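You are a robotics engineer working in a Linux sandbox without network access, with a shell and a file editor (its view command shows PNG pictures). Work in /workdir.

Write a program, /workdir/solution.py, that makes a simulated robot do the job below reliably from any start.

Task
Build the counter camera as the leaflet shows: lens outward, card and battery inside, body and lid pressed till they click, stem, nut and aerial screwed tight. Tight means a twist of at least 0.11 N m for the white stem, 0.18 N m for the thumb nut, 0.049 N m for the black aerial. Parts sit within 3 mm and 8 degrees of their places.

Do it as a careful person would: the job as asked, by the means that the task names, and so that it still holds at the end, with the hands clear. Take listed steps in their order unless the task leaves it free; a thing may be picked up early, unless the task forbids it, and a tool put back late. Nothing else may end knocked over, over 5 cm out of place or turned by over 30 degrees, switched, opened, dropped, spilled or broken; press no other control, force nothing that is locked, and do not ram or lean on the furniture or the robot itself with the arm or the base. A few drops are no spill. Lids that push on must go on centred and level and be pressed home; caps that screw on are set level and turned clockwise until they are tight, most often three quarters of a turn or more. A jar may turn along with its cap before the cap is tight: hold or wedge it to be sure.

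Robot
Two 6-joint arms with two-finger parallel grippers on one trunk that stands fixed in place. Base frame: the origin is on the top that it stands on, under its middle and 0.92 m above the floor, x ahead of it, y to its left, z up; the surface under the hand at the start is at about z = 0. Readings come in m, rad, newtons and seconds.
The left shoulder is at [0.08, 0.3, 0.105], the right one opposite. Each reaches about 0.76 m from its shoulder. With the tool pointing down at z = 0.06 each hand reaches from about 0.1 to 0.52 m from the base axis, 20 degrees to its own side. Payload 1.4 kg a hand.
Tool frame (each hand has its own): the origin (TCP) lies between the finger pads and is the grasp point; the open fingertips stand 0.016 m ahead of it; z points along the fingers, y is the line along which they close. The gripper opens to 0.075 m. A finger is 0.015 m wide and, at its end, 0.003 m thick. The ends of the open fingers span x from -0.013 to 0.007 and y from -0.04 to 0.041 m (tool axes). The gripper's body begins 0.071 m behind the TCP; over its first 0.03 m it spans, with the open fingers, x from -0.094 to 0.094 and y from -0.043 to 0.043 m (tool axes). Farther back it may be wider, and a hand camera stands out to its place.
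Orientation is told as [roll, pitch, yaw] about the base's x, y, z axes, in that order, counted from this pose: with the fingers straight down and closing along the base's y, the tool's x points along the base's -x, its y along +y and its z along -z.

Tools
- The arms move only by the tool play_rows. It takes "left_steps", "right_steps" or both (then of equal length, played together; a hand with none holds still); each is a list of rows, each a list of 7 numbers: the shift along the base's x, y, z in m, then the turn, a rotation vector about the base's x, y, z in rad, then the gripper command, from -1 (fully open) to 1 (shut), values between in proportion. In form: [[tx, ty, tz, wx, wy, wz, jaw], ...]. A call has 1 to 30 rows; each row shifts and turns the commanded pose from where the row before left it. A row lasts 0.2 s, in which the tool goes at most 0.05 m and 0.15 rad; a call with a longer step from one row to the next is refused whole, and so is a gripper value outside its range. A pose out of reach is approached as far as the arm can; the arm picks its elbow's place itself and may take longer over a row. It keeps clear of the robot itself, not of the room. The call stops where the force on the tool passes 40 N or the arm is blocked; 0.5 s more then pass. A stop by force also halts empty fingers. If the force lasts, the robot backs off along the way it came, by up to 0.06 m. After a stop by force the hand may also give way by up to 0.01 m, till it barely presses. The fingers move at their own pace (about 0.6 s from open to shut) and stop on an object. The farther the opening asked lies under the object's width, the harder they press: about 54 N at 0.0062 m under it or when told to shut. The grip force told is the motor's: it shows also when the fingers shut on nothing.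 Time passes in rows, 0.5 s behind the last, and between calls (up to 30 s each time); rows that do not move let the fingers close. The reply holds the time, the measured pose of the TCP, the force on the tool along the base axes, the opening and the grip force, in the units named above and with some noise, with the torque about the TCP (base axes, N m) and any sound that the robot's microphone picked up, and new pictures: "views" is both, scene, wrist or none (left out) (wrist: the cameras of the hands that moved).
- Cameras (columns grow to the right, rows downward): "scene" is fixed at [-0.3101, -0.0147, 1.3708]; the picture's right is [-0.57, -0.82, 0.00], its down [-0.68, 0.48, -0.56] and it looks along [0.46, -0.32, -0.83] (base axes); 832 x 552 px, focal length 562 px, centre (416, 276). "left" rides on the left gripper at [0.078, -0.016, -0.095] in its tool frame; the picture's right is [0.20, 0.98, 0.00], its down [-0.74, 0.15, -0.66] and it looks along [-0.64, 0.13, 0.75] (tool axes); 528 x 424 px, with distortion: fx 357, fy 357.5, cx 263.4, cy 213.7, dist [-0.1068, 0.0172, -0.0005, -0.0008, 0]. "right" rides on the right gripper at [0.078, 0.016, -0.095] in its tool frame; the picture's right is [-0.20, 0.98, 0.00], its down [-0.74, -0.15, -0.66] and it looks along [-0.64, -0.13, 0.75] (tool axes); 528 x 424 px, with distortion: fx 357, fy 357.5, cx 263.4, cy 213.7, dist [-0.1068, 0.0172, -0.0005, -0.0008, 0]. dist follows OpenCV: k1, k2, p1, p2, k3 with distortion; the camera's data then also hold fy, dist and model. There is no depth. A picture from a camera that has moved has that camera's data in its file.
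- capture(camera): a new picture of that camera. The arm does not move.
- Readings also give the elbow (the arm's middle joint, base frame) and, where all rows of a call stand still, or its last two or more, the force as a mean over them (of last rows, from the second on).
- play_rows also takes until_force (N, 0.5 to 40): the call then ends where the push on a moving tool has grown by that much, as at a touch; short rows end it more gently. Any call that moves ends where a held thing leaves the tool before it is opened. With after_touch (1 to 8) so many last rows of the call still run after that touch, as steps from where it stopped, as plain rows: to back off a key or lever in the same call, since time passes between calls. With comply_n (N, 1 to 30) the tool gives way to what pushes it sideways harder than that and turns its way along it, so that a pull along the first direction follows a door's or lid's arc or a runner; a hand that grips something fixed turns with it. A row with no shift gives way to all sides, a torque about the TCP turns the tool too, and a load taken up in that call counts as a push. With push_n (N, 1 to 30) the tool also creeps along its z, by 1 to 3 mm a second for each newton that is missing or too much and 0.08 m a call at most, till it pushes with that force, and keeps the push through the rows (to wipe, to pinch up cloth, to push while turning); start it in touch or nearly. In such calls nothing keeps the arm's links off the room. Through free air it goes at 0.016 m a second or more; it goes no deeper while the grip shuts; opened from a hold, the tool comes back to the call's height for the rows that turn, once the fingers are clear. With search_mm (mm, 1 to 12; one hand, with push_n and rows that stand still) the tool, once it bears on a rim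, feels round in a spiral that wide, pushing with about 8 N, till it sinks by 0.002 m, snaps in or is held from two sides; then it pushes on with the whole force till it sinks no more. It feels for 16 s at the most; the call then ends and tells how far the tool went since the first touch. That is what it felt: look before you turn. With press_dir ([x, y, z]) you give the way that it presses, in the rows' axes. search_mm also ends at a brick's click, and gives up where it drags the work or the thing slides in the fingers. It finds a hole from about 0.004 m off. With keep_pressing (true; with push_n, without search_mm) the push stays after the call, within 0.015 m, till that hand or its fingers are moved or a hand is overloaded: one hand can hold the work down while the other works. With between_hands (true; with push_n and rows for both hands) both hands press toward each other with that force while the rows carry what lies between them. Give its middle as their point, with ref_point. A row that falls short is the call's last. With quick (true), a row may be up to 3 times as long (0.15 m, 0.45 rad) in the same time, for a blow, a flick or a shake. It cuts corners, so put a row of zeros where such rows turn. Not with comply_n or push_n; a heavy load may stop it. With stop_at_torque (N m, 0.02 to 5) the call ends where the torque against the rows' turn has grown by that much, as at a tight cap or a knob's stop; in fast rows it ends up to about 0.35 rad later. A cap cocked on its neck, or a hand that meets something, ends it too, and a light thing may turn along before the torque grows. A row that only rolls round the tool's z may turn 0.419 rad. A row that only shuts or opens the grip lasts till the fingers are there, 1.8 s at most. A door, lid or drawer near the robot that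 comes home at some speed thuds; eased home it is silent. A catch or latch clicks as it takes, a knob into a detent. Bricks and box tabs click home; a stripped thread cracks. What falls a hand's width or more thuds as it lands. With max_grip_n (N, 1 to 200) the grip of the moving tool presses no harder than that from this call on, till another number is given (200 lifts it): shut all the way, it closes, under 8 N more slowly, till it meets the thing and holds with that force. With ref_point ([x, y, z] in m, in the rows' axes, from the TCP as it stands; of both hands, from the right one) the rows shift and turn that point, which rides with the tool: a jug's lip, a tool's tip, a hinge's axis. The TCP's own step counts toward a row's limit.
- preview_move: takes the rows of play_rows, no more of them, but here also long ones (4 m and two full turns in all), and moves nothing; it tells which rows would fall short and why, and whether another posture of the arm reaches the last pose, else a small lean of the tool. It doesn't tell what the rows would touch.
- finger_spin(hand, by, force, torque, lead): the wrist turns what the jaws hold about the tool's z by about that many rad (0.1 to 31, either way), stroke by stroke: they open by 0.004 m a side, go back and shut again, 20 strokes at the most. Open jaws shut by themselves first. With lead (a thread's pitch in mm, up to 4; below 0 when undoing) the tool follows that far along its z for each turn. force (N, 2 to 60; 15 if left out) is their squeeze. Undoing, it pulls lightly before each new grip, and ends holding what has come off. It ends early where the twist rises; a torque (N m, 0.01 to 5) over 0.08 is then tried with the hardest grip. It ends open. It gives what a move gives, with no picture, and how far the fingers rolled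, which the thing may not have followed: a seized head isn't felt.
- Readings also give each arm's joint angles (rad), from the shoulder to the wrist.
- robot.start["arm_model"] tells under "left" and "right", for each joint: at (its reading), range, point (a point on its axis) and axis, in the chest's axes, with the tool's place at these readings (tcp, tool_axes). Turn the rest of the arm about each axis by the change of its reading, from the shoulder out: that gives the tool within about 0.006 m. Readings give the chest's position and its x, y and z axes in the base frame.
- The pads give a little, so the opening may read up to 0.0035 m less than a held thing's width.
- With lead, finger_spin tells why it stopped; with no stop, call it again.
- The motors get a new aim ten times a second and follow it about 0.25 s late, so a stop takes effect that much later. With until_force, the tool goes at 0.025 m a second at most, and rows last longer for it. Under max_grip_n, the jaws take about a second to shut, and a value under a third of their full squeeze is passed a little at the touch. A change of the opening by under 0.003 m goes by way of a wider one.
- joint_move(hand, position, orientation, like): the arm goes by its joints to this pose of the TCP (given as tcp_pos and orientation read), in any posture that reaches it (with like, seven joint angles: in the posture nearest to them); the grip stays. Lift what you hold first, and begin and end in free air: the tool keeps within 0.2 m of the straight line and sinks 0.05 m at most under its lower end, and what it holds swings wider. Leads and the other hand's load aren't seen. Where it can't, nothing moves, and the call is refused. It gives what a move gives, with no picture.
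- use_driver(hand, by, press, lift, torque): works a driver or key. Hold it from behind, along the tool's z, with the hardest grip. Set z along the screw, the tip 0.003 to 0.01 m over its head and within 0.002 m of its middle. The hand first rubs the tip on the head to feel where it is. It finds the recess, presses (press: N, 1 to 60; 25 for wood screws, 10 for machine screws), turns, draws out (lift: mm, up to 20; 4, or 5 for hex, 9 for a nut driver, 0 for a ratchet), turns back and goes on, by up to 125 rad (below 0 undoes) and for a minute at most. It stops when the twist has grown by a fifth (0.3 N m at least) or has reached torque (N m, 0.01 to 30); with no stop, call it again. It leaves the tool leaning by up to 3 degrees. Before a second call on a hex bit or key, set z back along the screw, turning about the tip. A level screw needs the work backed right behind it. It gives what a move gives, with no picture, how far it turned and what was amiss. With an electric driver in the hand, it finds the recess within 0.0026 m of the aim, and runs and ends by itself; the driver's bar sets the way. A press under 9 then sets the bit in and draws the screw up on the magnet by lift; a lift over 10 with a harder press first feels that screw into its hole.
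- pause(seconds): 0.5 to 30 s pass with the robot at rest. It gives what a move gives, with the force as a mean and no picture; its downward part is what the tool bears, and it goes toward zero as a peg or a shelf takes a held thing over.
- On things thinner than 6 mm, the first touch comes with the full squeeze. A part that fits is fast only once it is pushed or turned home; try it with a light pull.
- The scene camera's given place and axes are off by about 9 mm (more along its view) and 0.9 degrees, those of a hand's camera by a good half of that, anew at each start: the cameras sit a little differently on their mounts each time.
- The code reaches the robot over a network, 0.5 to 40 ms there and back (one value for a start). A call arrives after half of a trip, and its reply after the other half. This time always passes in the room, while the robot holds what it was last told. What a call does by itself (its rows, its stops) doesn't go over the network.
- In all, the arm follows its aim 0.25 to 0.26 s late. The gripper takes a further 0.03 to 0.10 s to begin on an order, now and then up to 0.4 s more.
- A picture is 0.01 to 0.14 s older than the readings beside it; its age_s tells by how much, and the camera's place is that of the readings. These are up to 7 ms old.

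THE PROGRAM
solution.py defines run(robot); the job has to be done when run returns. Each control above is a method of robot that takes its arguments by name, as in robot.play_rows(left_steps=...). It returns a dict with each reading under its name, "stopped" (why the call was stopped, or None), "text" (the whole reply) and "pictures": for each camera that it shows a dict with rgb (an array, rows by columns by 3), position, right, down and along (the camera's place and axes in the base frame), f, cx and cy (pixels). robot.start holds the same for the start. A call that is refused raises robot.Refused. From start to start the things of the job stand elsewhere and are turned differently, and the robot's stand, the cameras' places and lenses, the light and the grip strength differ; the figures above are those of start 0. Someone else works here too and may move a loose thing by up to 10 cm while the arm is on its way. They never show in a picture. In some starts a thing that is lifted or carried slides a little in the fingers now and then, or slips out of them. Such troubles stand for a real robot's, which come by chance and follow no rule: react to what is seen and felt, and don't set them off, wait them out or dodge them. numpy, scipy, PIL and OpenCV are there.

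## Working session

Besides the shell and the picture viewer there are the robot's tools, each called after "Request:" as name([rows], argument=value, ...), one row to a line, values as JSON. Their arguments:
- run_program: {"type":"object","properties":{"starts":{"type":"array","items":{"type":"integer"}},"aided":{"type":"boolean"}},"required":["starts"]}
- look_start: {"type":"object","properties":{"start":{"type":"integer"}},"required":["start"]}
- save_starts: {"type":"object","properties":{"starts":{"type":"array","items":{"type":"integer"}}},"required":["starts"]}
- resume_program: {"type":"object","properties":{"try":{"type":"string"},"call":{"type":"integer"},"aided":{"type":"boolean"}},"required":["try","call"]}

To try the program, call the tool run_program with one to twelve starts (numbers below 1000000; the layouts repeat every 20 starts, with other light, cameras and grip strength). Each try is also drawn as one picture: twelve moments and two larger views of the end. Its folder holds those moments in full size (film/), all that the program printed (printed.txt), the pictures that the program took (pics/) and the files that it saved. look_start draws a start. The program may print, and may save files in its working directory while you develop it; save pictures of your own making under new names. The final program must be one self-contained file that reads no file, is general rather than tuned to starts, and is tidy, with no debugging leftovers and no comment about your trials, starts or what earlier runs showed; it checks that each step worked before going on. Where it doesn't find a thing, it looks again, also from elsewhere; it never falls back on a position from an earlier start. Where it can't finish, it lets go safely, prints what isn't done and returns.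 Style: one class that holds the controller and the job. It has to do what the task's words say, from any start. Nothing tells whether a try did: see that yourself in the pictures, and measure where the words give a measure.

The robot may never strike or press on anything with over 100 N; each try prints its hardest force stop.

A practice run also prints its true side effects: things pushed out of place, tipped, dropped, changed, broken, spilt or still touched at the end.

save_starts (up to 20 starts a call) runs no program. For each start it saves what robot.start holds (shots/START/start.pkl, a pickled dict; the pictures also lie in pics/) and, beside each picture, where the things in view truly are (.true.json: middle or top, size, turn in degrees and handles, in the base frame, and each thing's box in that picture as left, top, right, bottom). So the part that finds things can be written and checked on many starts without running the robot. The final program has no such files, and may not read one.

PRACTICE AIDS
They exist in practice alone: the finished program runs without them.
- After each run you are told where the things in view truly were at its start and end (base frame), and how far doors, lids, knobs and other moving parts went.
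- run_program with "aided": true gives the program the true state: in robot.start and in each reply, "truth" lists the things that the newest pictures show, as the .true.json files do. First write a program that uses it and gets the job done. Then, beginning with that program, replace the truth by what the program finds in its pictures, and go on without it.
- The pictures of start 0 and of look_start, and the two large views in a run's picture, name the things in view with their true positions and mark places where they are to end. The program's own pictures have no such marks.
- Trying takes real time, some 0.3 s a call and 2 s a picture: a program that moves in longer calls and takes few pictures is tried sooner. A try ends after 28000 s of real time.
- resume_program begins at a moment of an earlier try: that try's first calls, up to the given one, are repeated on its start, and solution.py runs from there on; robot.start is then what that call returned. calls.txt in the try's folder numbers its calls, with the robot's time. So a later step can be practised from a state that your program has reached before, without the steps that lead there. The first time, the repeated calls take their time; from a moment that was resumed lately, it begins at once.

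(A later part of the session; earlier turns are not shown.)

```bash
cd /workdir; cat src/a_geometry.py
```

```text
"""Builds the counter camera of the leaflet with two soft arms and their wrist cameras.

One Kalman filter holds what is believed about the arms (base, joint and camera errors) and about
every part. Each picture corrects it by fitting the edges of the parts' shapes and of the fingers.
Lengths are in metres; shapes and the tables that describe them are written in millimetres.
"""
import contextlib
import functools
import itertools
import re
from types import SimpleNamespace as Record

import cv2
import numpy as np
from numpy.linalg import inv, norm, solve
from scipy.sparse.csgraph import shortest_path
from scipy.spatial import ConvexHull
from scipy.spatial.distance import cdist
from scipy.spatial.transform import Rotation

MM = 1e-3
DEG = np.pi / 180
X, Y, Z = np.eye(3)
SIDE = {'left': 1, 'right': -1}
OTHER = {'left': 'right', 'right': 'left'}
JOINTS = [0, 1, 3, 4, 5, 6]
FINGERS_DOWN = np.diag([-1., 1., -1., 1.])
OPEN = 75 * MM
REST = np.array([-.25, -.25, 1.6, 1.2, np.pi / 2, 0])


# ---------------------------------------------------------------- poses

def unit(v):
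    return v / np.maximum(norm(v, axis=-1, keepdims=True), 1e-12)


def pose(shift=(0, 0, 0), turn=(0, 0, 0)):
    """The 4 x 4 poses of shifts and rotation vectors."""
    shift, turn = np.broadcast_arrays(np.asarray(shift, float), np.asarray(turn, float))
    result = np.zeros(shift.shape[:-1] + (4, 4))
    matrices = Rotation.from_rotvec(turn.reshape(-1, 3).copy()).as_matrix()
    result[..., :3, :3] = matrices.reshape(shift.shape + (3,))
    result[..., :3, 3] = shift
    result[..., 3, 3] = 1
    return result


def yawed(angle):
    return pose(turn=np.multiply.outer(angle, Z))


def lifted(height):
    return pose(np.multiply.outer(height, Z))


def from_axes(axes, origin):
    return pose(origin, Rotation.from_matrix(np.transpose(axes)).as_rotvec())


def rotvec(matrices):
    flat = matrices[..., :3, :3].reshape(-1, 3, 3)
    return Rotation.from_matrix(flat).as_rotvec().reshape(matrices.shape[:-2] + (3,))


def gap(start, end):
    """Shift and turn from one pose to another, in the axes of the first."""
    step = inv(start) @ end
    return np.concatenate([step[..., :3, 3], rotvec(step)], -1)


def place(frame, points):
    """Points given in a frame, told in its parent's axes."""
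    return points @ np.swapaxes(frame[..., :3, :3], -1, -2) + frame[..., None, :3, 3]


def skew(v):
    return np.cross(np.eye(3), v)


def adjoint(frame):
    turn = frame[:3, :3]
    return np.block([[turn, skew(frame[:3, 3]) @ turn], [np.zeros((3, 3)), turn]])


def heading(frame):
    return np.arctan2(frame[..., 1, 0], frame[..., 0, 0])


def levelled(frame):
    return pose(frame[:3, 3], heading(frame) * Z)


def wrapped(angle, period=2 * np.pi):
    return (angle + period / 2) % period - period / 2


def spaced(start, end, count):
    return start + np.multiply.outer((np.arange(count) + .5) / count, np.subtract(end, start))


# ---------------------------------------------------------------- shapes
# An edge point is a row: centre of its rounding, tangent, the normals of its two faces, radius of
# the rounding, and for the outline of a rod the side on which it lies.

def edge(start, end, first, second, soft, step=3 * MM):
    count = int(np.clip(round(norm(end - start) / step), 2, 15 + 120 * norm(end - start)))
    inward = soft * (first + second) / (1 + first @ second)
    rest = np.r_[unit(end - start), first, second, soft, 0]
    return [np.r_[point - inward, rest] for point in spaced(start, end, count)]


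def solid(corners, edges, frame=np.eye(4)):
    """A convex piece; without corners it is a hollow, of which only the rim counts."""
    edges = np.reshape(edges, (-1, 14))
    edges[:, :3] = place(frame, edges[:, :3])
    for column in (3, 6, 9):
        edges[:, column:column + 3] = edges[:, column:column + 3] @ frame[:3, :3].T
    planes = np.tile([0, 0, 0, 1. if corners is None else -1.], (18, 1))
    if corners is not None:
        corners = place(frame, np.asarray(corners))
        faces = np.unique(ConvexHull(corners).equations.round(5), axis=0)
        planes[:len(faces)] = faces
    return Record(corners=corners, edges=edges, planes=planes)


def box(x, y, z, soft=0., frame=np.eye(4), hollow=False):
    """A box between the given bounds; a single number stands for plus and minus that."""
    low, high = np.array([(-v, v) if np.isscalar(v) else v for v in (x, y, z)]).T * MM
    middle, half, soft, edges = (low + high) / 2, (high - low) / 2, soft * MM, []
    for along, u, v in itertools.product(range(3), (-1, 1), (-1, 1)):
        first, second = np.eye(3)[(along + 1) % 3] * u, np.eye(3)[(along + 2) % 3] * v
        centre = middle + (first + second) * half
        reach = np.eye(3)[along] * max(half[along] - soft - .5 * MM, .1 * MM)
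        if hollow:
            if first[2] + second[2] <= 0:
                continue
            first, second = (n if n[2] else -n for n in (first, second))
        edges += edge(centre - reach, centre + reach, first, second, soft)
    return solid(None if hollow else list(itertools.product(*zip(low, high))), edges, frame)


def rod(radius, z, soft=0., top=None, rims=(0, 1), frame=np.eye(4), hollow=False):
    """A cylinder or cone along the z axis of a frame."""
    radii, z, soft = np.array([radius, top or radius]) * MM, np.array(z) * MM, soft * MM
    edges = []
    for end in (1,) if hollow else rims:
        up = 2 * end - 1
        for angle in spaced(0, 2 * np.pi, int(np.clip(radius * 2.2, 12, 70))):
            out = np.array([np.cos(angle), np.sin(angle), 0])
            centre = out * (radii[end] - soft) + Z * (z[end] - up * soft)
            edges.append(np.r_[centre, np.cross(Z, out), up * Z, -out if hollow else out, soft, 0])
    if hollow:
        return solid(None, edges, frame)
    count = int(np.clip((z[1] - z[0]) / (2.5 * MM), 3, 20))
    for height, r in spaced(np.array([z[0] + soft, radii[0]]), [z[1] - soft, radii[1]], count):
        edges += [np.r_[Z * height, Z, np.zeros(6), r, side] for side in (-1, 1)]
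    ring = [(np.cos(angle), np.sin(angle)) for angle in spaced(0, 2 * np.pi, 16)]
    corners = [(r * c, r * s, height) for r, height in zip(radii, z) for c, s in ring]
    return solid(corners, edges, frame)


def shape(*solids):
    edges = np.vstack([piece.edges for piece in solids])
    corners = np.vstack([piece.corners for piece in solids if piece.corners is not None])
    planes, size = np.array([piece.planes for piece in solids]), np.ptp(corners, axis=0)
    cloud = corners.min(0) + np.random.default_rng(0).random((int(size.max() * 2e4), 3)) * size
    depth = -(np.c_[cloud, np.ones(len(cloud))] @ np.swapaxes(planes, 1, 2)).max(2)
    inside = np.abs(depth[0]) < 3 * MM if size.max() > .3 else depth.max(0) > 0
    return Record(solids=solids, edges=edges, corners=corners, planes=planes,
                  skin=np.vstack([corners, edges[edges[:, 13] == 0, :3][::2]]),
                  inner=cloud[inside][:50 + int(size.max() / (2 * MM))],
                  owner=np.repeat(range(len(solids)), [len(piece.edges) for piece in solids]),
                  middle=corners.min(0) + size / 2, radius=norm(size) / 2, girth=np.median(size))


# Sections of a finger: z, x of its sloping side, y of its inner and outer face.
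FINGER = np.array([[16, -3.6, 0, 2.6], [8, -12.2, 0, 4.3], [-11.5, -29, .6, 7.6],
                   [-26, -42.5, 1.7, 13.3], [-45, -56.5, 2.6, 21.5], [-71, -62, 3, 29]]) * MM
FINGER_FRONT = 7 * MM


@functools.lru_cache(maxsize=64)
def fingers(width):
    """Both fingers in the tool frame, with points all over them for clearance checks."""
    solids, skin = [], []
    for side in (-1, 1):
        rings = np.array([[(x, side * (width / 2 + y), z) for x, y in
                           ((back, inner), (FINGER_FRONT, inner), (FINGER_FRONT, outer), (back, outer))]
                          for z, back, inner, outer in FINGER])
        for level, (upper, lower) in enumerate(zip(rings, rings[1:])):
            middle, edges = (upper + lower) / 2, []
            for k in range(3 if level < 4 else 0):
                normals = unit(np.cross(lower[k] - upper[k], middle[[k - 1, k + 1]] - middle[k]))
                normals *= np.sign(normals @ (middle[k] - middle.mean(0)))[:, None]
                edges += edge(upper[k], lower[k], *normals, .8 * MM)
            solids.append(solid(np.vstack([upper, lower]), edges))
            for ring in np.linspace(upper, lower, 3, endpoint=False):
                count = 3 + level // 2 * 2
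                skin += [np.linspace(ring[0], ring[1], count), np.linspace(ring[3], ring[2], count)]
    result = shape(*solids)
    result.skin = np.vstack(skin)
    return result


# Balls (x, y, z, radius) that cover the left gripper's body and camera, in its tool frame.
GRIPPER = np.array([(x, y, -84, 15) for x in (-80, -60, -40, -20, 0, 18) for y in (-30, -10, 10, 30)]
                   + [(-44, 0, z, 33) for z in (-110, -135, -160, -185)]
                   + [(-80, 0, -106, 20), (82, -17, -101, 21), (52, -12, -108, 11), (25, -8, -114, 11),
                      (12, -18, -62, 14)]) * MM

LENS = pose((0, -33 * MM, 35.6 * MM), 90 * DEG * X)
BOSS = pose((0, 44.3 * MM, 0))
SHAPES = {
    'foot': shape(rod(62, (0, 13), 2), rod(13.5, (13, 22)), rod(3.4, (22, 34), 1, rims=(1,))),
    'stem': shape(rod(11, (0, 75), .4), rod(2.9, (75, 100.7), .5)),
    'arm': shape(rod(13, (0, 14), frame=BOSS), rod(3, (0, 14), frame=BOSS, hollow=True),
                 box(12, (-2.3, 36), (0, 5.6)), box(24.4, (-57, -2.3), (0, 13.6))),
    'nut': shape(rod(14.7, (3.3, 15)), rod(3, (0, 15), hollow=True), solid(rod(7, (0, 3.3)).corners, [])),
    'body': shape(box(28, (-33, 38.3), (9.3, 61), .5), box(24.4, (-29.3, 12.8), (61, 67)),
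                  box(20, (-20.3, 25.7), (0, 9.3)), box(17.8, (-26, -6.4), (20, 66.3), hollow=True),
                  rod(2.9, (61, 72.5), 1, frame=pose((0, 29.5 * MM, 0))),
                  rod(19.6, (0, 3.3), frame=LENS), rod(9.4, (3.3, 7.4), frame=LENS)),
    'card': shape(box(12, 1, (0, 32))),
    'battery': shape(box(17, 9, (0, 57), 2.1)),
    'lid': shape(box(28, 25, (0, 23), 1.5)),
    'aerial': shape(rod(6.7, (0, 42), rims=(0,)), rod(6.7, (42, 52), top=5.5, rims=()),
                    rod(5.5, (52, 87.3), 1, top=4.2, rims=(1,))),
    'board': shape(box(59.7, 119.7, (0, 8), 1.8),
                   *(box((-55.5, 2), (y - 2.5, y + 2.5), (8, 12.6)) for y in (22.5, -54.7, -80))),
    'block': shape(box(26, 50, (0, 20), .7), box(18.6, (13.3, 34.2), (5, 20), hollow=True)),
    'leaflet': shape(box(210, (0, 297), (-2, 0), frame=pose(-96.5 * MM * Y, 63 * DEG * X)),
                     solid([(x, y, z) for x in (-.21, .21) for y, z in ((-.094, 0), (.0965, 0), (.03, .24))], [])),
}

# The colour of each thing against the counter's, as logarithms of lightness, warmth and greenness, and their spread.
BLUE, GREY = ((.1, -.5, .08), (.7, .17, .15)), ((.3, .12, 0), (.33, .12, .08))
COLOURS = {
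    'leaflet': ((.85, .2, 0), (.45, .2, .1)),
    'board': BLUE,
    'block': BLUE,
    'foot': ((-.42, .16, 0), (.33, .13, .08)),
    'body': ((.7, .2, 0), (.55, .15, .08)),
    'stem': ((.9, .2, 0), (.45, .15, .08)),
    'arm': GREY,
    'lid': GREY,
    'battery': ((0, 1.55, .18), (1.2, .6, .25)),
    'aerial': ((-.75, .08, 0), (.5, .22, .1)),
    'nut': ((-.8, .13, 0), (.45, .17, .1)),
    'card': ((-.2, .8, -.45), (1., .7, .28)),
}
TINTS = np.array([[1 / 3, 1, -.5], [1 / 3, 0, 1], [1 / 3, -1, -.5]], np.float32)

# Room that the arms keep out of: the robot's mast and arm sockets, the counter's back and the goods on the left.
KEEP_OUT = [shape(rod(54, (0, 100)), rod(40, (100, 500), top=105, frame=pose(10 * MM * X))),
            *(shape(rod(45, (0, 130), frame=pose((.06, side * .3, 0)))) for side in (1, -1)),
            shape(box((660, 800), 900, (0, 300))), shape(box((-100, 700), (560, 900), (0, 250)))]
# Room in which things may stand that have not been seen yet: the parts, and the leaflet behind them.
UNEXPLORED = [shape(box((100, 700), 600, (0, 115))),
              shape(solid([(x, y, z) for x, z in ((.46, 0), (.58, .27), (.7, .27), (.7, 0)) for y in (-.31, .31)], []))]
# The low goods on the right, from their near edge on.
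GOODS = shape(box((60, 700), (-600, 0), (0, 55)))


def distances(form, frame, points):
    """How far points are at least from a shape; negative inside it."""
    local = place(inv(frame), points.reshape(-1, 3))
    result = norm(local - form.middle, axis=1) - form.radius
    near = result < 70 * MM
    planes = form.planes.reshape(-1, 4)
    heights = local[near] @ planes[:, :3].T + planes[:, 3]
    result[near] = heights.reshape(-1, *form.planes.shape[:2]).max(2).min(1)
    return result.reshape(points.shape[:-1])


# ---------------------------------------------------------------- pictures

def picture(data):
    """A wrist picture with its lens data and colour gradients."""
    tone = cv2.GaussianBlur(16 * np.sqrt(data['rgb'].astype(np.float32) + 8), (0, 0), .7)
    slopes = [cv2.Sobel(tone, cv2.CV_32F, dx, 1 - dx, scale=1 / 8) for dx in (1, 0)]
    return Record(rgb=data['rgb'], slopes=slopes, ridges=None,
                  tints=np.log(cv2.blur(data['rgb'], (3, 3)) + np.float32(6)) @ TINTS,
                  focal=np.array([data['f'], data['fy']]), centre=np.array([data['cx'], data['cy']]),
                  dist=np.array(data['dist'], float), size=np.array(data['rgb'].shape[1::-1]))


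def project(pic, points):
    """Pixels of points given in the camera's frame."""
    flat = points[..., :2] / np.maximum(points[..., 2:], MM)
    k1, k2, p1, p2, _ = pic.dist
    square = np.minimum((flat ** 2).sum(-1, keepdims=True), 1.8)
    scale = 1 + square * (k1 + square * k2) + 2 * (flat * (p2, p1)).sum(-1, keepdims=True)
    return pic.centre + pic.focal * (flat * scale + square * (p2, p1))


def rays(pic, pixels):
    flat = (np.asarray(pixels, float).reshape(-1, 1, 2) - pic.centre) / pic.focal
    flat = cv2.undistortPoints(flat, np.eye(3), pic.dist)[:, 0]
    return unit(np.c_[flat, np.ones(len(flat))])


def in_view(pic, points, border=4):
    """Which points fall on the picture, above the strip that the gripper's rail covers."""
    pixels = project(pic, points)
    inside = (pixels > border) & (pixels < pic.size * (1, .87) - border)
    return inside.all(-1) & (points[..., 2] > 30 * MM)


def sample(image, pixels):
    grid = pixels.reshape(len(pixels), -1, 2).astype(np.float32)
    values = cv2.remap(image, grid, None, cv2.INTER_LINEAR, borderMode=cv2.BORDER_REPLICATE)
    return values.reshape(pixels.shape[:-1] + (-1,))


def likeness(name, tints):
    """How well tints, told against the counter's, match a thing's colour: 0 to 1."""
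    middle, spread = np.array(COLOURS[name], np.float32)
    return np.exp(-.7 * np.square(np.square((tints - middle) / spread).sum(-1)))


def silhouette(pic, form, frame):
    """The pixels that a shape covers, given its frame in camera axes, with a little to spare."""
    mask = np.zeros(pic.size[::-1], np.uint8)
    for piece in form.solids:
        if piece.corners is not None:
            cloud = place(frame, np.linspace(piece.corners[:, None], piece.corners, 5).reshape(-1, 3))
            cloud = cloud[norm(cloud[:, :2], axis=1) < 1.3 * cloud[:, 2]]
            if len(cloud) > 2:
                cv2.fillConvexPoly(mask, cv2.convexHull(project(pic, cloud).astype(np.int32)), 1)
    return cv2.dilate(mask, np.ones((7, 7))) > 0


def moved_planes(planes, frame, grow):
    result = planes @ inv(frame)
    result[..., 3] -= grow
    return result


def behind_solids(points, planes):
    """For each point and solid: does the solid lie between the origin and the point?"""
    rate = (points @ planes[..., :3].reshape(-1, 3).T).reshape(len(points), *planes.shape[:2])
    rate = np.where(np.abs(rate) < 1e-9, 1e-9, rate)
    cut = -planes[..., 3] / rate
    return np.where(rate < 0, cut, 0).max(-1).clip(0) < np.where(rate > 0, cut, 1).min(-1).clip(None, 1)


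def behind_balls(points, balls):
    way = unit(points)
    along = (way @ balls[:, :3].T).clip(0, norm(points, axis=1)[:, None])
    return (norm(along[..., None] * way[:, None] - balls[:, :3], axis=2) < balls[:, 3]).any(1)


def outline(pic, form, frame, screen=None):
    """The edge points of a shape that show, given its frame and what screens it in camera axes."""
    centre, tangent, first, second = np.split(form.edges[:, :12], 4, axis=1)
    radius, side = form.edges[:, 12:13], form.edges[:, 13]
    sight = inv(frame)[:3, 3] - centre
    facing = np.array([(normal * unit(sight)).sum(1) for normal in (first, second)])
    rim = (side != 0) | (facing.min(0) < .06)
    across = unit(np.cross(tangent, sight))
    toward = np.cross(across, tangent)
    across *= np.where(side != 0, side, np.sign((across * (first + second)).sum(1) + 1e-12))[:, None]
    lean = radius / np.maximum((toward * sight).sum(1, keepdims=True), radius + 1e-6)
    graze = across * np.sqrt(1 - lean ** 2) + toward * lean
    local = centre + radius * np.where(rim[:, None], graze, unit(first + second))
    points = place(frame, local)
    kept = np.flatnonzero(((side != 0) | (facing.max(0) > .06)) & in_view(pic, points))
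    own = behind_solids(points[kept], moved_planes(form.planes, frame, -.4 * MM))
    own[np.arange(len(kept)), form.owner[kept]] = False
    kept = kept[~own.any(1)]
    if screen is not None:
        hidden = behind_solids(points[kept], screen.planes).any(1) | behind_balls(points[kept], screen.balls)
        kept = kept[~hidden]
    local, points, pixels = local[kept], points[kept], project(pic, points[kept])
    flow = np.stack([project(pic, points + 1e-5 * axis) - pixels for axis in frame[:3, :3].T], -1) / 1e-5
    normal = unit((flow @ tangent[kept, :, None])[:, ::-1, 0] * (1, -1))
    normal *= np.sign((normal * (flow @ across[kept, :, None])[..., 0]).sum(1))[:, None]
    flow = np.concatenate([flow, np.cross(local[:, None], flow)], -1)
    return Record(index=kept, local=local, tangent=tangent[kept], pixels=pixels, normal=normal, rim=rim[kept], flow=flow,
                  rows=(normal[:, None] @ flow)[:, 0])


def edge_candidates(pic, seen, reach):
    """Offsets and weights of the picture's edges along the normal of each edge point."""
    offsets = np.arange(-reach - .5, reach + .6, .5)
    normal = seen.normal[:, None]
    along = normal[..., ::-1] * (1, -1)
    line = seen.pixels[:, None] + offsets[:, None] * normal
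    dx, dy = (sum(sample(slope, line + k * along) for k in (-1.5, 0, 1.5)) / 3 for slope in pic.slopes)
    strength, astray = (norm(dx * way[..., :1] + dy * way[..., 1:], axis=-1) for way in (normal, along))
    before, here, after = strength[:, :-2], strength[:, 1:-1], strength[:, 2:]
    peak = (here >= before) & (here > after) & (here > 2) & (here > 1.6 * astray[:, 1:-1])
    refined = offsets[1:-1] + .25 * (before - after) / np.minimum(before - 2 * here + after, -1e-6)
    return np.where(peak, refined, 0), peak * (np.minimum(here, 20) / 20) ** .8


def best_shift(pic, pixels, directions, weights, spread):
    """The shift in the picture, likely under a 2 x 2 covariance, at which an outline fits best."""
    pad = 64
    if pic.ridges is None:
        pic.ridges = []
        for angle in np.arange(8) * np.pi / 8:
            c, s, (dx, dy) = np.float32(np.cos(angle)), np.float32(np.sin(angle)), pic.slopes
            ridge = (norm(c * dx + s * dy, axis=2) - norm(c * dy - s * dx, axis=2) - .7).clip(0, 5) / 5
            pic.ridges.append(np.pad(cv2.GaussianBlur(cv2.dilate(ridge, np.ones((3, 3))), (0, 0), 1.2), pad))
    span = int(min(3.5 * np.sqrt(spread.diagonal().max()) + 2, pad))
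    bins = np.round(np.arctan2(directions[:, 0], -directions[:, 1]) * 8 / np.pi).astype(int) % 8
    score = np.zeros((2 * span + 1, 2 * span + 1), np.float32)
    for (u, v), k, weight in zip(pixels.clip(0, pic.size - 1).round().astype(int) + pad, bins, weights.tolist()):
        score += weight * pic.ridges[k][v - span:v + span + 1, u - span:u + span + 1]
    shifts = np.stack(np.meshgrid(*[np.arange(-span, span + 1)] * 2), -1)
    score = score / weights.sum() - .012 * ((shifts @ inv(spread + 4 * np.eye(2))) * shifts).sum(-1)
    best = np.unravel_index(score.argmax(), score.shape)
    return shifts[best], score[best]


def slide(pic, form, frame, spread, screen):
    """Moves and turns an uncertain shape to where its outline fits best as a whole."""
    seen = outline(pic, form, frame, screen)
    if len(seen.index) < 12:
        return None
    flow = seen.flow.mean(0)
    blur = flow @ spread @ flow.T
    gain = spread @ flow.T @ inv(blur + 2 * np.eye(2))
    sizes, axes = np.linalg.eigh(spread - gain @ flow @ spread)
    root = axes * np.sqrt(sizes.clip(0))
    _, warps, ways = np.linalg.svd(seen.rows @ root / np.sqrt(len(seen.rows)), full_matrices=False)
    if blur.trace() < 4 and warps[0] < 1.2:
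        return Record(frame=frame, spread=spread, score=0)
    counts = np.minimum(np.floor(warps / 1.2), (5, 3, 1, 0, 0, 0)).astype(int)
    grid = np.array(list(itertools.product(*(np.arange(-n, n + 1) * 2.6 / (n + .5) for n in counts))))
    root, few, found = root @ ways.T, slice(None, None, len(seen.rows) // 120 + 1), []
    for point in grid[norm(grid, axis=1) < 2.7]:
        trial = frame @ pose(*np.split(root @ point, 2))
        pixels, ahead = (project(pic, place(trial, seen.local[few] + k * MM * seen.tangent[few])) for k in (0, 1))
        shift, score = best_shift(pic, pixels, ahead - pixels, np.where(seen.rim[few], 1., .5), blur)
        found.append((score - .012 * point @ point, trial @ pose(*np.split(gain @ shift, 2))))
    score, frame = max(found, key=lambda pair: pair[0])
    root = root / (counts + 1)
    return Record(frame=frame, spread=root @ root.T, score=score)


def align(pic, form, expected, spread, screen, start=None):
    """Fits a shape's pose in the camera's frame to the picture's edges, given a prior on it."""
    start = start or slide(pic, form, expected, spread, screen)
    if start is None:
        return None
    frame, prior, blur = start.frame, inv(spread + 1e-10 * np.eye(6)), None
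    for _ in range(3):
        seen = outline(pic, form, frame, screen)
        if len(seen.index) < 12:
            return None
        if blur is None:
            blur = np.sqrt(((seen.rows @ start.spread) * seen.rows).sum(1)).clip(0, 5)[:, None]
        blur = np.full((len(seen.index), 1), blur.mean()) if len(blur) != len(seen.index) else blur
        offsets, weights = edge_candidates(pic, seen, np.ceil(2.5 + 2 * blur.max()))
        known, step = gap(expected, frame), np.zeros(6)
        for _ in range(5):
            width = .8 + blur
            miss = offsets - (seen.rows @ step)[:, None]
            share = weights * np.exp(-.5 * (miss / width) ** 2)
            share /= share.sum(1, keepdims=True) + .06
            trust = np.where(seen.rim, 1., .35) / (.8 * width[:, 0]) ** 2
            information = seen.rows.T @ (seen.rows * (trust * share.sum(1))[:, None])
            pull = seen.rows.T @ (trust * (share * offsets).sum(1))
            step = solve(information + prior, pull - prior @ known)
            blur = blur * .72
        frame = frame @ pose(step[:3], step[3:])
    hits = ((np.abs(miss) < 1.1) & (weights > 0)).any(1)
    count = np.where(seen.rim, 1., .3)
    return Record(frame=frame, information=information, pull=pull - information @ step, seen=seen, hits=hits,
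                  quality=hits @ count / count.sum(), count=count.sum())
```

```bash
cd /workdir; cat src/b_belief.py
```

```text
# ---------------------------------------------------------------- the controller and the job

# Standard deviations of a pose: x, y, z in mm, then the turns about them in mrad.
ON_COUNTER = (15, 15, .3, 2, 2, 150)
IN_HAND = (.8, .3, .8, 15, 40, 40)
SHAPE_ERROR = (.2, .2, .2, 4, 4, 4)
# Joint errors in mrad: fixed offsets, give under gravity (per N m), and what changes with posture.
JOINT_OFFSET = (10, 12, 12, 35, 35, 35)
JOINT_GIVE = ((.8, 1, 4, 8), (1, 1.5, 3, 6))
JOINT_WOBBLE = np.array([2.4, 1.5, 1.8, 2.5, 2.5, 2.5])
# How hard the joints pull toward their command, in N m per rad.
STIFFNESS = np.array([80, 80, 80, 40, 10, 10])

COUNTER = np.stack(np.meshgrid(np.arange(.07, .6, .02), np.arange(-.32, .5, .02), [0]), -1).reshape(-1, 3)
# What share of a thing's outline has to fit for it to be recognised.
RECOGNISED = .7
# What share of a thing has to show for it to be recognised, where that is less than usual.
LEAST_SHOWN = {'leaflet': .15, 'board': .55, 'card': .35}
# In how many turns a thing looks much the same at first sight.
LOOK_ALIKES = {'board': 2, 'block': 2, 'body': 8, 'lid': 4, 'arm': 2, 'battery': 4, 'card': 4}
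# Things of one colour, of which one may be taken for the other.
RIVALS = {'arm': 'lid', 'lid': 'arm'}

HOVER, GAPE = 15 * MM, 5 * MM
PAD, TIP = np.array([[1, 0, 11], [1.7, 0, 16]]) * MM
PITCHES = np.array([0, 10, 20, 30, 40]) * DEG
ALL_ROUND = [(yaw, None) for yaw in range(0, 360, 15)]
# For each part: where the pads take it (mm), the yaws of the tool with the width between the pads,
# its width if it is round, and the squeeze in N.
GRIPS = {
    'stem': Record(at=(0, 0, 60), ways=ALL_ROUND, width=22, squeeze=30),
    'arm': Record(at=(0, 44.3, 10), ways=[(side + yaw, None) for side in (90, 270) for yaw in (-30, -15, 0, 15, 30)],
                  width=26, squeeze=40),
    'nut': Record(at=(0, 0, 10), ways=ALL_ROUND, width=29, squeeze=30),
    'body': Record(at=(0, 2.7, 42), ways=[(90, 56), (270, 56)], squeeze=45),
    'card': Record(at=(0, 0, 28), ways=[(0, 2), (180, 2), (90, 24), (270, 24)], squeeze=20),
    'battery': Record(at=(0, 0, 52), ways=[(0, 18), (180, 18), (90, 34), (270, 34)], squeeze=30),
    'lid': Record(at=(0, 0, 13), ways=[(0, 50), (180, 50), (90, 56), (270, 56)], squeeze=40),
    'aerial': Record(at=(0, 0, 36), ways=ALL_ROUND, width=13.4, squeeze=20),
}
# For each part, in the leaflet's order: what it goes on and where it sits there (mm), how much
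# higher it is as it enters, and by how many degrees it can turn and still be the same.
SEATS = {
    'stem': Record(on='foot', at=(0, 0, 22.2), hover=27, entry=12, drop=4, period=15),
    'arm': Record(on='stem', at=(0, -44.3, 75), hover=40, entry=26, drop=0, period=360),
    'nut': Record(on='stem', at=(0, 0, 89), hover=27, entry=12, drop=4, period=15),
    'body': Record(on='arm', at=(0, -32.35, 5.8), hover=24, entry=8, drop=0, period=360),
    'card': Record(on='body', at=(0, 5.7, 47), hover=35, entry=20, drop=1.5, period=180),
    'battery': Record(on='body', at=(0, -16.2, 22.5), hover=59.5, entry=44.5, drop=2, period=180),
    'lid': Record(on='body', at=(0, -8.25, 61), hover=28, entry=6, drop=2, period=180),
    'aerial': Record(on='body', at=(0, 29.5, 61), hover=27, entry=11.5, drop=4, period=15),
}
# For each screwed part: the twist that counts as tight, and the squeeze at which the pads slip at about twice that.
THREADS = {
    'stem': Record(tight=.11, squeeze=18),
    'nut': Record(tight=.18, squeeze=22),
    'aerial': Record(tight=.049, squeeze=12),
}
LATCHED = ('body', 'lid')


def require(condition, complaint):
    """Breaks off a step that did not work."""
    if not condition:
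        raise RuntimeError(complaint)


def noise(deviation, about=np.eye(4)):
    """The covariance of independent errors; those of a pose may be told in another frame that rides with it."""
    result = np.diag(np.square(np.multiply(deviation, MM)))
    return adjoint(about) @ result @ adjoint(about).T if len(result) == 6 else result


@functools.lru_cache(maxsize=None)
def grips(name):
    """All ways to hold a part: tool poses in its frame, with their widths, yaws, pitches and drawbacks."""
    table = GRIPS[name]
    yaws, widths, pitches = np.array([(yaw * DEG, (width or table.width) * MM, pitch)
                                      for pitch in PITCHES for yaw, width in table.ways]).T
    tools = pose(np.multiply(table.at, MM)) @ pointing(yaws, pitches) @ pose(-PAD)
    costs = .4 * pitches + .5 * (widths > 5 * widths.min())
    return Record(tools=tools, widths=widths, yaws=yaws, pitches=pitches, costs=costs)


def pointing(yaws, pitches):
    """Orientations of a tool that points down, leaning toward its camera by the pitches."""
    return yawed(yaws) @ pose(turn=np.outer(-pitches, Y)) @ FINGERS_DOWN


class CameraBuilder:
    """Looks at the parts, plans for both arms and puts the camera together."""

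    def __init__(self, robot):
        self.robot, self.reply = robot, robot.start
        self.value, self.slot, self.parent, self.cov = {}, {}, {}, np.zeros((0, 0))
        self.arms = {hand: self.new_arm(hand) for hand in SIDE}
        self.known, self.trust, self.mounted = [], dict.fromkeys(SHAPES, 0), ['foot']
        self.zones = [(zone, np.eye(4)) for zone in KEEP_OUT + UNEXPLORED]
        self.latches, self.done = 0, []
        self.random = np.random.default_rng(0)
        self.lens = picture(robot.start['pictures']['left'])
        for name in SHAPES:
            self.add_block(name, np.eye(4), ON_COUNTER)

    # ------------------------------------------------------------ arms

    def new_arm(self, hand):
        start = self.robot.start
        model, chest = start['arm_model'][hand], np.array(start['chest position'])
        points, axes = np.array(model['point'])[JOINTS] + chest, unit(np.array(model['axis'])[JOINTS])
        screws = np.zeros((6, 4, 4))
        for screw, point, axis in zip(screws, points, axes):
            screw[:3] = np.c_[skew(axis), np.cross(point, axis)]
        tool = from_axes(model['tool_axes'], model['tcp'] + chest)
        wrist = place(tool, np.array([[-44, 0, -166]]) * MM)[0]
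        ridge = unit(np.cross(points[3] - points[2], axes[2]))
        ridge *= np.sign(ridge[2]) * 45 * MM
        balls = [(1, p, 45) for p in np.linspace(points[1], points[2], 6)[3:]]
        balls += [(2, p, 42) for p in np.linspace(points[2] + ridge, points[3], 7)]
        balls += [(3, points[4] + 15 * MM * unit(points[4] - wrist), 40), (3, (points[3] + points[4]) / 2, 40)]
        balls += [(5, p, r / MM) for p, r in zip(place(tool, GRIPPER[:, :3] * (1, SIDE[hand], 1)), GRIPPER[:, 3])]
        masses = [(points[1] + points[2]) / 2, (points[2] + points[3]) / 2, (points[3] + points[4]) / 2,
                  points[5], tool[:3, 3] - .1 * tool[:3, 2]]
        view = start['pictures'][hand]
        camera = from_axes([view['right'], view['down'], view['along']], view['position'])
        self.add_block((hand, 'base'), pose(points[0]), (6, 6, 6, 12, 15, 8))
        self.add_block((hand, 'joints'), np.r_[np.zeros(6), JOINT_GIVE[0], np.zeros(6)] * MM,
                       np.r_[JOINT_OFFSET, JOINT_GIVE[1], JOINT_WOBBLE])
        self.add_block((hand, 'camera'), inv(self.read_pose(hand)) @ camera, (4.5, 4.5, 4.5, 10, 10, 10))
        self.parent[hand, 'camera'] = hand
        home = np.array(model['at'])[JOINTS]
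        return Record(home=home, limits=np.array(model['range'])[JOINTS].T, points=points, axes=axes,
                      screws=screws, tool=tool, masses=np.array(masses), q=home, way=np.zeros(6),
                      links=[link for link, _, _ in balls], centres=np.array([p for _, p, _ in balls]),
                      radii=np.array([r for _, _, r in balls]) * MM, aim=self.read_pose(hand),
                      trim=np.zeros(6), tied=False, counter_tints=[], jaw=OPEN, width=start[hand + '_width'],
                      holds=None, claim=np.zeros((0, 6)))

    def read_pose(self, hand):
        turn = Rotation.from_euler('xyz', self.reply[hand + '_orientation']).as_rotvec()
        return pose(self.reply[hand + '_tcp_pos'], turn) @ FINGERS_DOWN

    def chain(self, hand, q):
        """The links' motions from the home posture, and the joints' screw axes, for an ideal arm."""
        arm = self.arms[hand]
        angle = (q - arm.home)[..., None, None]
        links = np.eye(4) + np.sin(angle) * arm.screws + (1 - np.cos(angle)) * (arm.screws @ arm.screws)
        for k in range(1, 6):
            links[..., k, :, :] = links[..., k - 1, :, :] @ links[..., k, :, :]
        axes = (links[..., :3, :3] @ arm.axes[..., None])[..., 0]
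        points = place(links, arm.points[:, None])[..., 0, :]
        return Record(links=links, axes=axes, points=points, tool=links[..., 5, :, :] @ arm.tool)

    def ideal_joints(self, hand, targets, q, rounds=20):
        """Joint angles near q that bring an ideal arm to the targets, and whether they do."""
        low, high = self.arms[hand].limits
        q = np.broadcast_to(q, targets.shape[:-2] + (6,))
        for _ in range(rounds):
            now = self.chain(hand, q)
            turn = rotvec(targets[..., :3, :3] @ np.swapaxes(now.tool[..., :3, :3], -1, -2))
            error = np.concatenate([targets[..., :3, 3] - now.tool[..., :3, 3], .2 * turn], -1)
            if np.abs(error).max() < 1e-6:
                break
            rates = np.concatenate([np.cross(now.axes, now.tool[..., None, :3, 3] - now.points), .2 * now.axes], -1)
            step = solve(rates @ np.swapaxes(rates, -1, -2) + 2e-5 * np.eye(6), rates @ error[..., None])[..., 0]
            q = (q + step / np.maximum(np.abs(step).max(-1, keepdims=True) / .5, 1)).clip(low - .15, high + .15)
        return q, np.abs(error).max(-1) < 2e-4

    def joint_error(self, hand, q):
        """How far the joints truly are from their readings, and how that hangs on the belief."""
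        arm, now = self.arms[hand], self.chain(hand, q)
        centres = place(now.links[..., 1:, :, :], arm.masses[:, None])[..., 0, :]
        basis = np.zeros(np.shape(q) + (16,))
        basis[..., :6] = basis[..., 10:] = np.eye(6)
        weights = 9.81 * np.array([1.5, 1., .47, .4, .7])
        for k in range(1, 5):
            lever = centres[..., k - 1:, :] - now.points[..., k:k + 1, :]
            basis[..., k, 5 + k] = -np.cross(now.axes[..., k:k + 1, :], lever)[..., 2] @ weights[k - 1:]
        return basis @ self.value[hand, 'joints'] - (2.2 * MM * arm.way[0], 0, 0, 0, 0, 0), basis

    def base_error(self, hand):
        return self.value[hand, 'base'] @ pose(-self.arms[hand].points[0])

    def posture(self, hand, q):
        """Where the tool and the balls that cover the arm truly are at the readings q."""
        arm, base = self.arms[hand], self.base_error(hand)
        now = self.chain(hand, q + self.joint_error(hand, q)[0])
        balls = place(base @ now.links[..., arm.links, :, :], arm.centres[:, None])[..., 0, :]
        return base @ now.tool, balls

    def joints_for(self, hand, targets, near=None):
        """The readings at which the tool truly is at the targets, and their room to the limits."""
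        arm = self.arms[hand]
        if near is None:
            near = np.tile(arm.home, targets.shape[:-2] + (1,))
            out = targets[..., :3, 3] - .166 * targets[..., :3, 2] - .044 * targets[..., :3, 0] - arm.points[0]
            near[..., 0] = arm.axes[0, 2] * np.arctan2(out[..., 1], out[..., 0])
        q, reached = self.ideal_joints(hand, inv(self.base_error(hand)) @ targets, near)
        q = q - self.joint_error(hand, q - self.joint_error(hand, q)[0])[0]
        return q, np.where(reached, np.minimum(q - arm.limits[0], arm.limits[1] - q).min(-1), -1)

    def take_readings(self, reply):
        self.reply = reply
        for hand, arm in self.arms.items():
            told = np.array(reply[hand + '_joint angles'])[JOINTS]
            q = self.ideal_joints(hand, self.read_pose(hand), told)[0]
            moved = q - arm.q
            arm.way = (arm.way + moved / 4e-3).clip(-1, 1)
            arm.q, arm.width = q, reply[hand + '_width']
            kept = np.exp(-np.minimum(norm(moved) / .6 + (norm(moved) > MM) * np.array([.4, .05, .05, .1, .1, .1]), 5))
            wobble = np.arange(self.slot[hand, 'joints'].stop - 6, self.slot[hand, 'joints'].stop)
            self.value[hand, 'joints'][10:] *= kept
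            self.cov[wobble] *= kept[:, None]
            self.cov[:, wobble] *= kept
            self.cov[wobble, wobble] += (1 - kept ** 2) * (JOINT_WOBBLE * MM) ** 2

    # ------------------------------------------------------------ belief

    def add_block(self, name, value, deviation):
        size = len(self.cov)
        self.value[name], self.parent[name] = value, None
        self.slot[name] = slice(size, size + len(deviation))
        self.cov = np.pad(self.cov, (0, len(deviation)))
        self.loosen(name, deviation)

    def loosen(self, name, deviation, about=np.eye(4)):
        self.cov[self.slot[name], self.slot[name]] += noise(deviation, about)

    def believe(self, name, parent, relative, deviation, about=np.eye(4)):
        """Forgets what was known of a thing and takes it to be at a pose in its parent's frame."""
        self.parent[name], self.value[name] = parent, relative
        self.cov[self.slot[name]] = self.cov[:, self.slot[name]] = 0
        self.loosen(name, deviation, about)
        if name not in self.known:
            self.known.append(name)

    def locate(self, name):
        """A frame's pose, and how its twist in base axes hangs on the errors of the belief."""
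        rates = np.zeros((6, len(self.cov)))
        if name is None:
            return np.eye(4), rates
        if name in SIDE:
            q, base = self.arms[name].q, self.base_error(name)
            error, basis = self.joint_error(name, q)
            now = self.chain(name, q + error)
            screws = np.c_[np.cross(now.points, now.axes), now.axes].T
            rates[:, self.slot[name, 'base']] = adjoint(self.value[name, 'base'])
            rates[:, self.slot[name, 'joints']] = adjoint(base) @ screws @ basis
            return base @ now.tool, rates
        frame, rates = self.locate(self.parent[name])
        frame = frame @ self.value[name]
        rates[:, self.slot[name]] += adjoint(frame)
        return frame, rates

    def root(self, name):
        """The thing that stands on the counter and carries this one."""
        return self.root(self.parent[name]) if self.parent.get(name) in SHAPES else name

    def where(self, name):
        return self.locate(name)[0]

    def relation(self, name, viewer):
        """A frame's pose in another, and how its twist in its own axes hangs on the errors."""
        (frame, rates), (origin, origin_rates) = self.locate(name), self.locate(viewer)
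        return inv(origin) @ frame, adjoint(inv(frame)) @ (rates - origin_rates)

    def doubt(self, name, viewer=None):
        rates = self.relation(name, viewer)[1]
        return rates @ self.cov @ rates.T

    def hand_over(self, name, parent):
        """Lets a thing ride with another frame from now on, without changing what is known of it."""
        relative, rates = self.relation(name, parent)
        change = np.eye(len(self.cov))
        change[self.slot[name]] = rates
        self.cov = change @ self.cov @ change.T
        self.parent[name], self.value[name] = parent, relative

    def correct(self, name, viewer, frame, information, pull=np.zeros(6)):
        """Takes in a measurement of a frame's pose in another, given in information form."""
        before, step = dict(self.value), np.zeros(len(self.cov))
        for _ in range(2):
            expected, rates = self.relation(name, viewer)
            gain = self.cov @ rates.T @ inv(np.eye(6) + information @ rates @ self.cov @ rates.T)
            step = gain @ (pull + information @ (rates @ step - gap(frame, expected)))
            for key, value in before.items():
                part = step[self.slot[key]]
                self.value[key] = value + part if value.ndim == 1 else value @ pose(part[:3], part[3:])
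        self.cov = self.cov - gain @ information @ rates @ self.cov
        self.cov = (self.cov + self.cov.T) / 2

    # ------------------------------------------------------------ seeing

    def form(self, name):
        return fingers(round(self.arms[name].width, 4)) if name in SIDE else SHAPES[name]

    def screens(self, hand):
        """All that may hide something from a hand's camera, in that camera's frame."""
        back = inv(self.where((hand, 'camera')))
        planes = {name: moved_planes(self.form(name).planes, back @ self.where(name), grow * MM)
                  for name, grow in [(hand, .7), (OTHER[hand], 1.5)] + [(name, -.4) for name in self.known]}
        other = self.arms[OTHER[hand]]
        return planes, np.c_[place(back, self.posture(OTHER[hand], other.q)[1]), other.radii]

    @staticmethod
    def screen_for(name, screens):
        return Record(planes=np.vstack([p for key, p in screens[0].items() if key != name]), balls=screens[1])

    def slack(self, name):
        """How far a thing may have shifted unseen, as a covariance: in the fingers, on its seat or on the counter."""
        if self.parent[name] in SIDE:
            return noise((3.5, .6, 5, 30, 140, 140), inv(self.value[name]) @ pose(PAD))
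        if name in self.mounted[1:]:
            return noise((.3, .3, 2, 60, 40, 150), BOSS) if name == 'arm' else noise((.3, .3, 4, 15, 15, 10))
        return noise((6, 6, 2, 80, 80, 120) if name == 'arm' else (6, 6, .3, 2, 2, 120))

    def fit(self, name, hand, pic, screens, slack=0., frame=None):
        """Fits a thing to a picture, starting from the belief or from a supposed pose, and judges the fit."""
        form = self.form(name)
        expected, rates = self.relation(name if frame is None else None, (hand, 'camera'))
        if frame is not None:
            expected, rates = expected @ frame, adjoint(inv(frame)) @ rates
        spread = rates @ self.cov @ rates.T + slack
        fit = align(pic, form, expected, spread, self.screen_for(name, screens))
        if fit is not None:
            depth = np.r_[(inv(expected)[:3, 3] - form.middle) * .3 * MM / form.girth, 0, 0, 0]
            fit.error = noise(SHAPE_ERROR, pose(form.middle)) + np.outer(depth, depth)
            shift = gap(expected, fit.frame)
            fit.surprise = shift @ solve(spread + fit.error, shift)
            fit.good = fit.quality > .52 + 3 / fit.count and fit.surprise < 25 + 200 * max(fit.quality - .65, 0)
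            fit.wide = spread[:3, :3].trace() > (3 * MM) ** 2
        return fit

    def absorb(self, name, hand, fit):
        """Corrects the belief by a fit, trusting it no further than the shapes are exact."""
        damping = inv(np.eye(6) + fit.information @ fit.error)
        self.correct(name, (hand, 'camera'), fit.frame, damping @ fit.information, damping @ fit.pull)

    def study(self, hand, pic):
        """Fits the fingers and every known thing to a picture; returns the fits by name."""
        arm, fits, screens = self.arms[hand], {}, self.screens(hand)
        distance = {name: norm(self.relation(name, (hand, 'camera'))[0][:3, 3]) for name in self.known}
        names = sorted((name for name in self.known if distance[name] < .5),
                       key=lambda name: (self.trust[name] < 2, -np.sqrt(len(SHAPES[name].edges)) / distance[name]))
        for name in [hand] * (arm.width > 20 * MM and not arm.holds) + names:
            fit = self.fit(name, hand, pic, screens)
            if fit is None:
                continue
            if name not in (hand, 'leaflet') and fit.count > 20 and (fit.quality < .7 or fit.surprise > 20):
                second = self.fit(name, hand, pic, screens, self.slack(name))
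                needed = max(.6 + 4 / fit.count, fit.quality + (.1 if fit.surprise < 20 else -.03))
                if second is not None and second.good and second.quality > needed and second.count > .7 * fit.count:
                    self.cov[self.slot[name], self.slot[name]] += self.slack(name)
                    fit = second
            fits[name] = fit
            if fit.good:
                self.absorb(name, hand, fit)
                screens = self.screens(hand) if fit.wide else screens
        self.balance(hand, pic, screens)
        self.review(hand, pic, fits, screens)
        return fits
```

```bash
cd /workdir; cat src/b_find.py
```

```text
    # ------------------------------------------------------------ finding

    def is_lost(self, name):
        return self.trust.get(self.root(name), 1) <= 0

    def balance(self, hand, pic, screens):
        """Tells a picture's tints against those of the bare counter."""
        bare = self.unhidden(pic, place(inv(self.where((hand, 'camera'))), COUNTER), screens)
        samples = self.arms[hand].counter_tints
        if len(bare) > 25:
            samples.append(np.median(sample(pic.tints, project(pic, bare)), axis=0))
        pic.tints -= np.median(samples[-1 if len(bare) > 80 else -5:] or pic.tints.reshape(-1, 3), axis=0)

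    def unhidden(self, pic, points, screens, name=None):
        points, screen = points[in_view(pic, points)], self.screen_for(name, screens)
        return points[~behind_solids(points, screen.planes).any(1) & ~behind_balls(points, screen.balls)]

    def colour_check(self, name, pic, frame, screens):
        """What share of a thing would show at a pose in camera axes, and how much of that has its colour."""
        points = self.unhidden(pic, place(frame, SHAPES[name].inner), screens, name)
        match = likeness(name, sample(pic.tints, project(pic, points))).mean() if len(points) else 0
        return len(points) / len(SHAPES[name].inner), match

    def review(self, hand, pic, fits, screens):
        """Raises the trust in the places of things that a picture bears out, and lowers it for those it belies."""
        for name in self.known:
            if self.parent[name] is not None:
                continue
            needed = .55 if self.trust[name] >= 2 else RECOGNISED
            if any(fits[rider].good and fits[rider].quality > needed for rider in self.riders(name) if rider in fits):
                self.trust[name] = min(max(self.trust[name], 0) + 1, 4)
            elif name in fits:
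                shown, match = self.colour_check(name, pic, self.relation(name, (hand, 'camera'))[0], screens)
                if shown > .4 and (self.trust[name] < 2 or fits[name].quality < .45):
                    self.trust[name] -= 4 if match < .12 else 1

    def settled(self, name):
        """The things whose places stand firm while this one is searched for."""
        return [other for other in self.known if other not in (name, RIVALS.get(name)) and not self.is_lost(other)]

    def explained(self, name, hand, pic):
        """The pixels that show the fingers or a settled thing."""
        back = inv(self.where((hand, 'camera')))
        mask = silhouette(pic, self.form(hand), back @ self.where(hand))
        mask[int(.87 * len(mask)):] = True
        for other in self.settled(name):
            covered = silhouette(pic, SHAPES[other], back @ self.where(other))
            mask[covered] |= likeness(other, pic.tints[covered]) > .3
        return mask

    def may_stand(self, name, frames):
        """Which poses of a thing lie on a free part of the counter."""
        middles = place(frames, SHAPES[name].middle[None])[..., 0, :]
        free = (np.abs(middles[..., 1]) < .55) & (middles[..., 0] > .03) & (middles[..., 0] < .7)
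        if name == 'leaflet':
            return free & (frames[..., 0, 1] > .9)
        for other in self.settled(name):
            if other != 'board' and (name, other) != ('card', 'block'):
                free &= distances(SHAPES[other], self.where(other), middles) > 0
        return free

    def evidence(self, name, pic, explained):
        """For each pixel, how much it speaks for a thing: a patch of its colour, not much larger than it is."""
        match = likeness(name, pic.tints) * ~explained
        size = int(SHAPES[name].radius * pic.focal[0] / (150 * MM))
        match = cv2.morphologyEx(match, cv2.MORPH_CLOSE, np.ones((min(size // 5 + 1, 31),) * 2))
        around = cv2.blur(match, (2 * size, 2 * size), borderType=cv2.BORDER_CONSTANT) * (size < 200)
        return np.where(explained, np.maximum(match - .3, 0), match - .3 - .8 * around)

    def guesses(self, name, hand, pic):
        """A few poses on the counter at which a thing would cover a patch of its own colour."""
        form, camera, draw = SHAPES[name], self.where((hand, 'camera')), self.random
        evidence = self.evidence(name, pic, self.explained(name, hand, pic))
        pixels = np.argwhere(evidence > .1)[:, ::-1]
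        if len(pixels) < 30:
            return []

        def score(frames):
            points = place(inv(camera) @ frames, form.inner).reshape(-1, len(form.inner), 3)
            values = sample(evidence, project(pic, points))[..., 0] * in_view(pic, points)
            return np.where(self.may_stand(name, frames), values.mean(1).reshape(frames.shape[:-2]), -1)

        count = 4000
        frames = yawed(draw.uniform(0, 2 * np.pi, count)) @ draw.choice(self.rests(name), count)
        anchors = place(frames, draw.choice(form.inner, (count, 1)))[:, 0]
        sight = rays(pic, draw.choice(pixels, count)) @ camera[:3, :3].T
        lengths = (anchors[:, 2] - camera[2, 3]) / np.minimum(sight[:, 2], -1e-6)
        frames[:, :3, 3] += camera[:3, 3] + sight * lengths[:, None] - anchors
        frames = frames[(lengths > .08) & (lengths < .45) & self.may_stand(name, frames)][:1500]
        if not len(frames):
            return []
        frames, seeds = frames[np.argsort(-score(frames))], []
        while len(frames) and len(seeds) < 8:
            seeds.append(frames[0])
            middles = place(frames, form.middle[None])[:, 0]
            frames = frames[norm(middles - middles[0], axis=1) > .6 * form.girth]
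        seeds = np.array(seeds)
        for scale in form.girth * np.array([.2, .15, .1, .06, .04, .02]):
            dx, dy, dz = draw.normal(size=(3, len(seeds), 40, 1)) * scale * (np.arange(40) > 0)[:, None]
            middles = place(seeds, form.middle[None])
            trials = pose(middles + dx * X + dy * Y, 1.5 * dz / form.radius * Z) @ pose(-middles) @ seeds[:, None]
            seeds = trials[np.arange(len(seeds)), score(trials).argmax(1)]
        scores, kept = score(seeds), []
        for k in np.argsort(-scores):
            if scores[k] > .04 and all(norm(gap(seeds[k], other)[:3]) > .4 * form.girth for other in kept):
                kept.append(seeds[k])
        return kept[:3]

    def rests(self, name):
        return [np.eye(4)]

    def suppose(self, name, hand, pic, screens, guess):
        """Fits a thing to a picture in each of the turns in which it looks like a guess; returns the credible fits."""
        form, back = SHAPES[name], inv(self.where((hand, 'camera')))
        middle, fits = place(guess, form.middle[None])[0], []
        around = middle * (1, 1, 0) + yawed(spaced(0, 2 * np.pi, 24))[:, :3, 0] * (.7 * form.girth + 6 * MM)
        blue = likeness('board', sample(pic.tints, project(pic, place(back, around)))).mean()
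        deviation = np.r_[(2 + 40 * form.radius,) * 2, .3, 2, 2, 150]
        if name in SEATS and name != 'body' and blue > .1:
            eye = inv(back)[:3, 3]
            guess = pose((eye - middle) * (8 * MM - min(guess[2, 3], 8 * MM)) / (eye - middle)[2]) @ guess
            middle, deviation[2:5] = place(guess, form.middle[None])[0], (4, *[150 if middle[2] < 15 * MM else 20] * 2)
        for turn in np.linspace(0, 2 * np.pi, LOOK_ALIKES.get(name, 1), endpoint=False):
            frame = pose(middle, turn * Z) @ pose(-middle) @ guess
            about = inv(frame) @ pose(middle)
            fit = self.fit(name, hand, pic, screens, noise(deviation, about), frame)
            if fit is not None:
                fit.shown, match = self.colour_check(name, pic, fit.frame, screens)
                fit.merit = fit.quality - 5 / fit.count - .005 * fit.surprise
                fit.supposed, fit.deviation, fit.about = frame, np.r_[40, 40, deviation[2:5], 300], about
                if match > .25 and fit.good and (name != 'leaflet' or self.shows_side(pic, fit)):
                    fits.append(fit)
        return fits

    @staticmethod
    def shows_side(pic, fit):
        """Whether a fit of the leaflet takes in one of its sides, and not just lines that are printed on it."""
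        inside, outside = (likeness('leaflet', sample(pic.tints, fit.seen.pixels + k * fit.seen.normal))
                           for k in (-6, 8))
        return (fit.hits & (np.abs(fit.seen.tangent[:, 0]) < .5) & (inside > outside + .3)).sum() > 7

    def adopt(self, name, hand, fit):
        """Takes a fit to show where a thing stands; a round foot is taken to have kept its turn."""
        turn = heading(inv(fit.supposed) @ self.where(name)) if name == 'foot' else 0
        self.believe(name, None, fit.supposed, fit.deviation, fit.about)
        self.absorb(name, hand, fit)
        self.turn_frame(name, turn)
        self.trust[name] = 1

    def search(self, hand, pic, fits):
        """Searches a picture for the things whose places are not known, or whose turn it does not bear out."""
        for name in COLOURS:
            askew = name in LOOK_ALIKES and name in fits and fits[name].quality < .8
            if self.parent[name] is not None or not (self.is_lost(name) or askew):
                continue
            planes, balls = self.screens(hand)
            screens = {key: planes[key] for key in self.settled(name) + list(SIDE)}, balls
            guesses = self.guesses(name, hand, pic) if self.is_lost(name) else [self.where(name)]
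            found = [fit for guess in guesses for fit in self.suppose(name, hand, pic, screens, guess)]
            best = max(found, key=lambda fit: fit.merit, default=None)
            if best is None or best.merit < RECOGNISED - .05 or best.shown < LEAST_SHOWN.get(name, .75):
                continue
            points = place(self.where((hand, 'camera')) @ best.frame, SHAPES[name].inner)
            ousted = [other for other in (name, RIVALS.get(name)) if other in self.known and not self.is_lost(other)
                      and distances(SHAPES[other], self.where(other), points).min() < 0]
            if all(other in fits and self.parent[other] is None and best.merit > fits[other].quality for other in ousted):
                for other in ousted:
                    self.known.remove(other)
                    self.trust[other] = 0
                self.adopt(name, hand, best)
```

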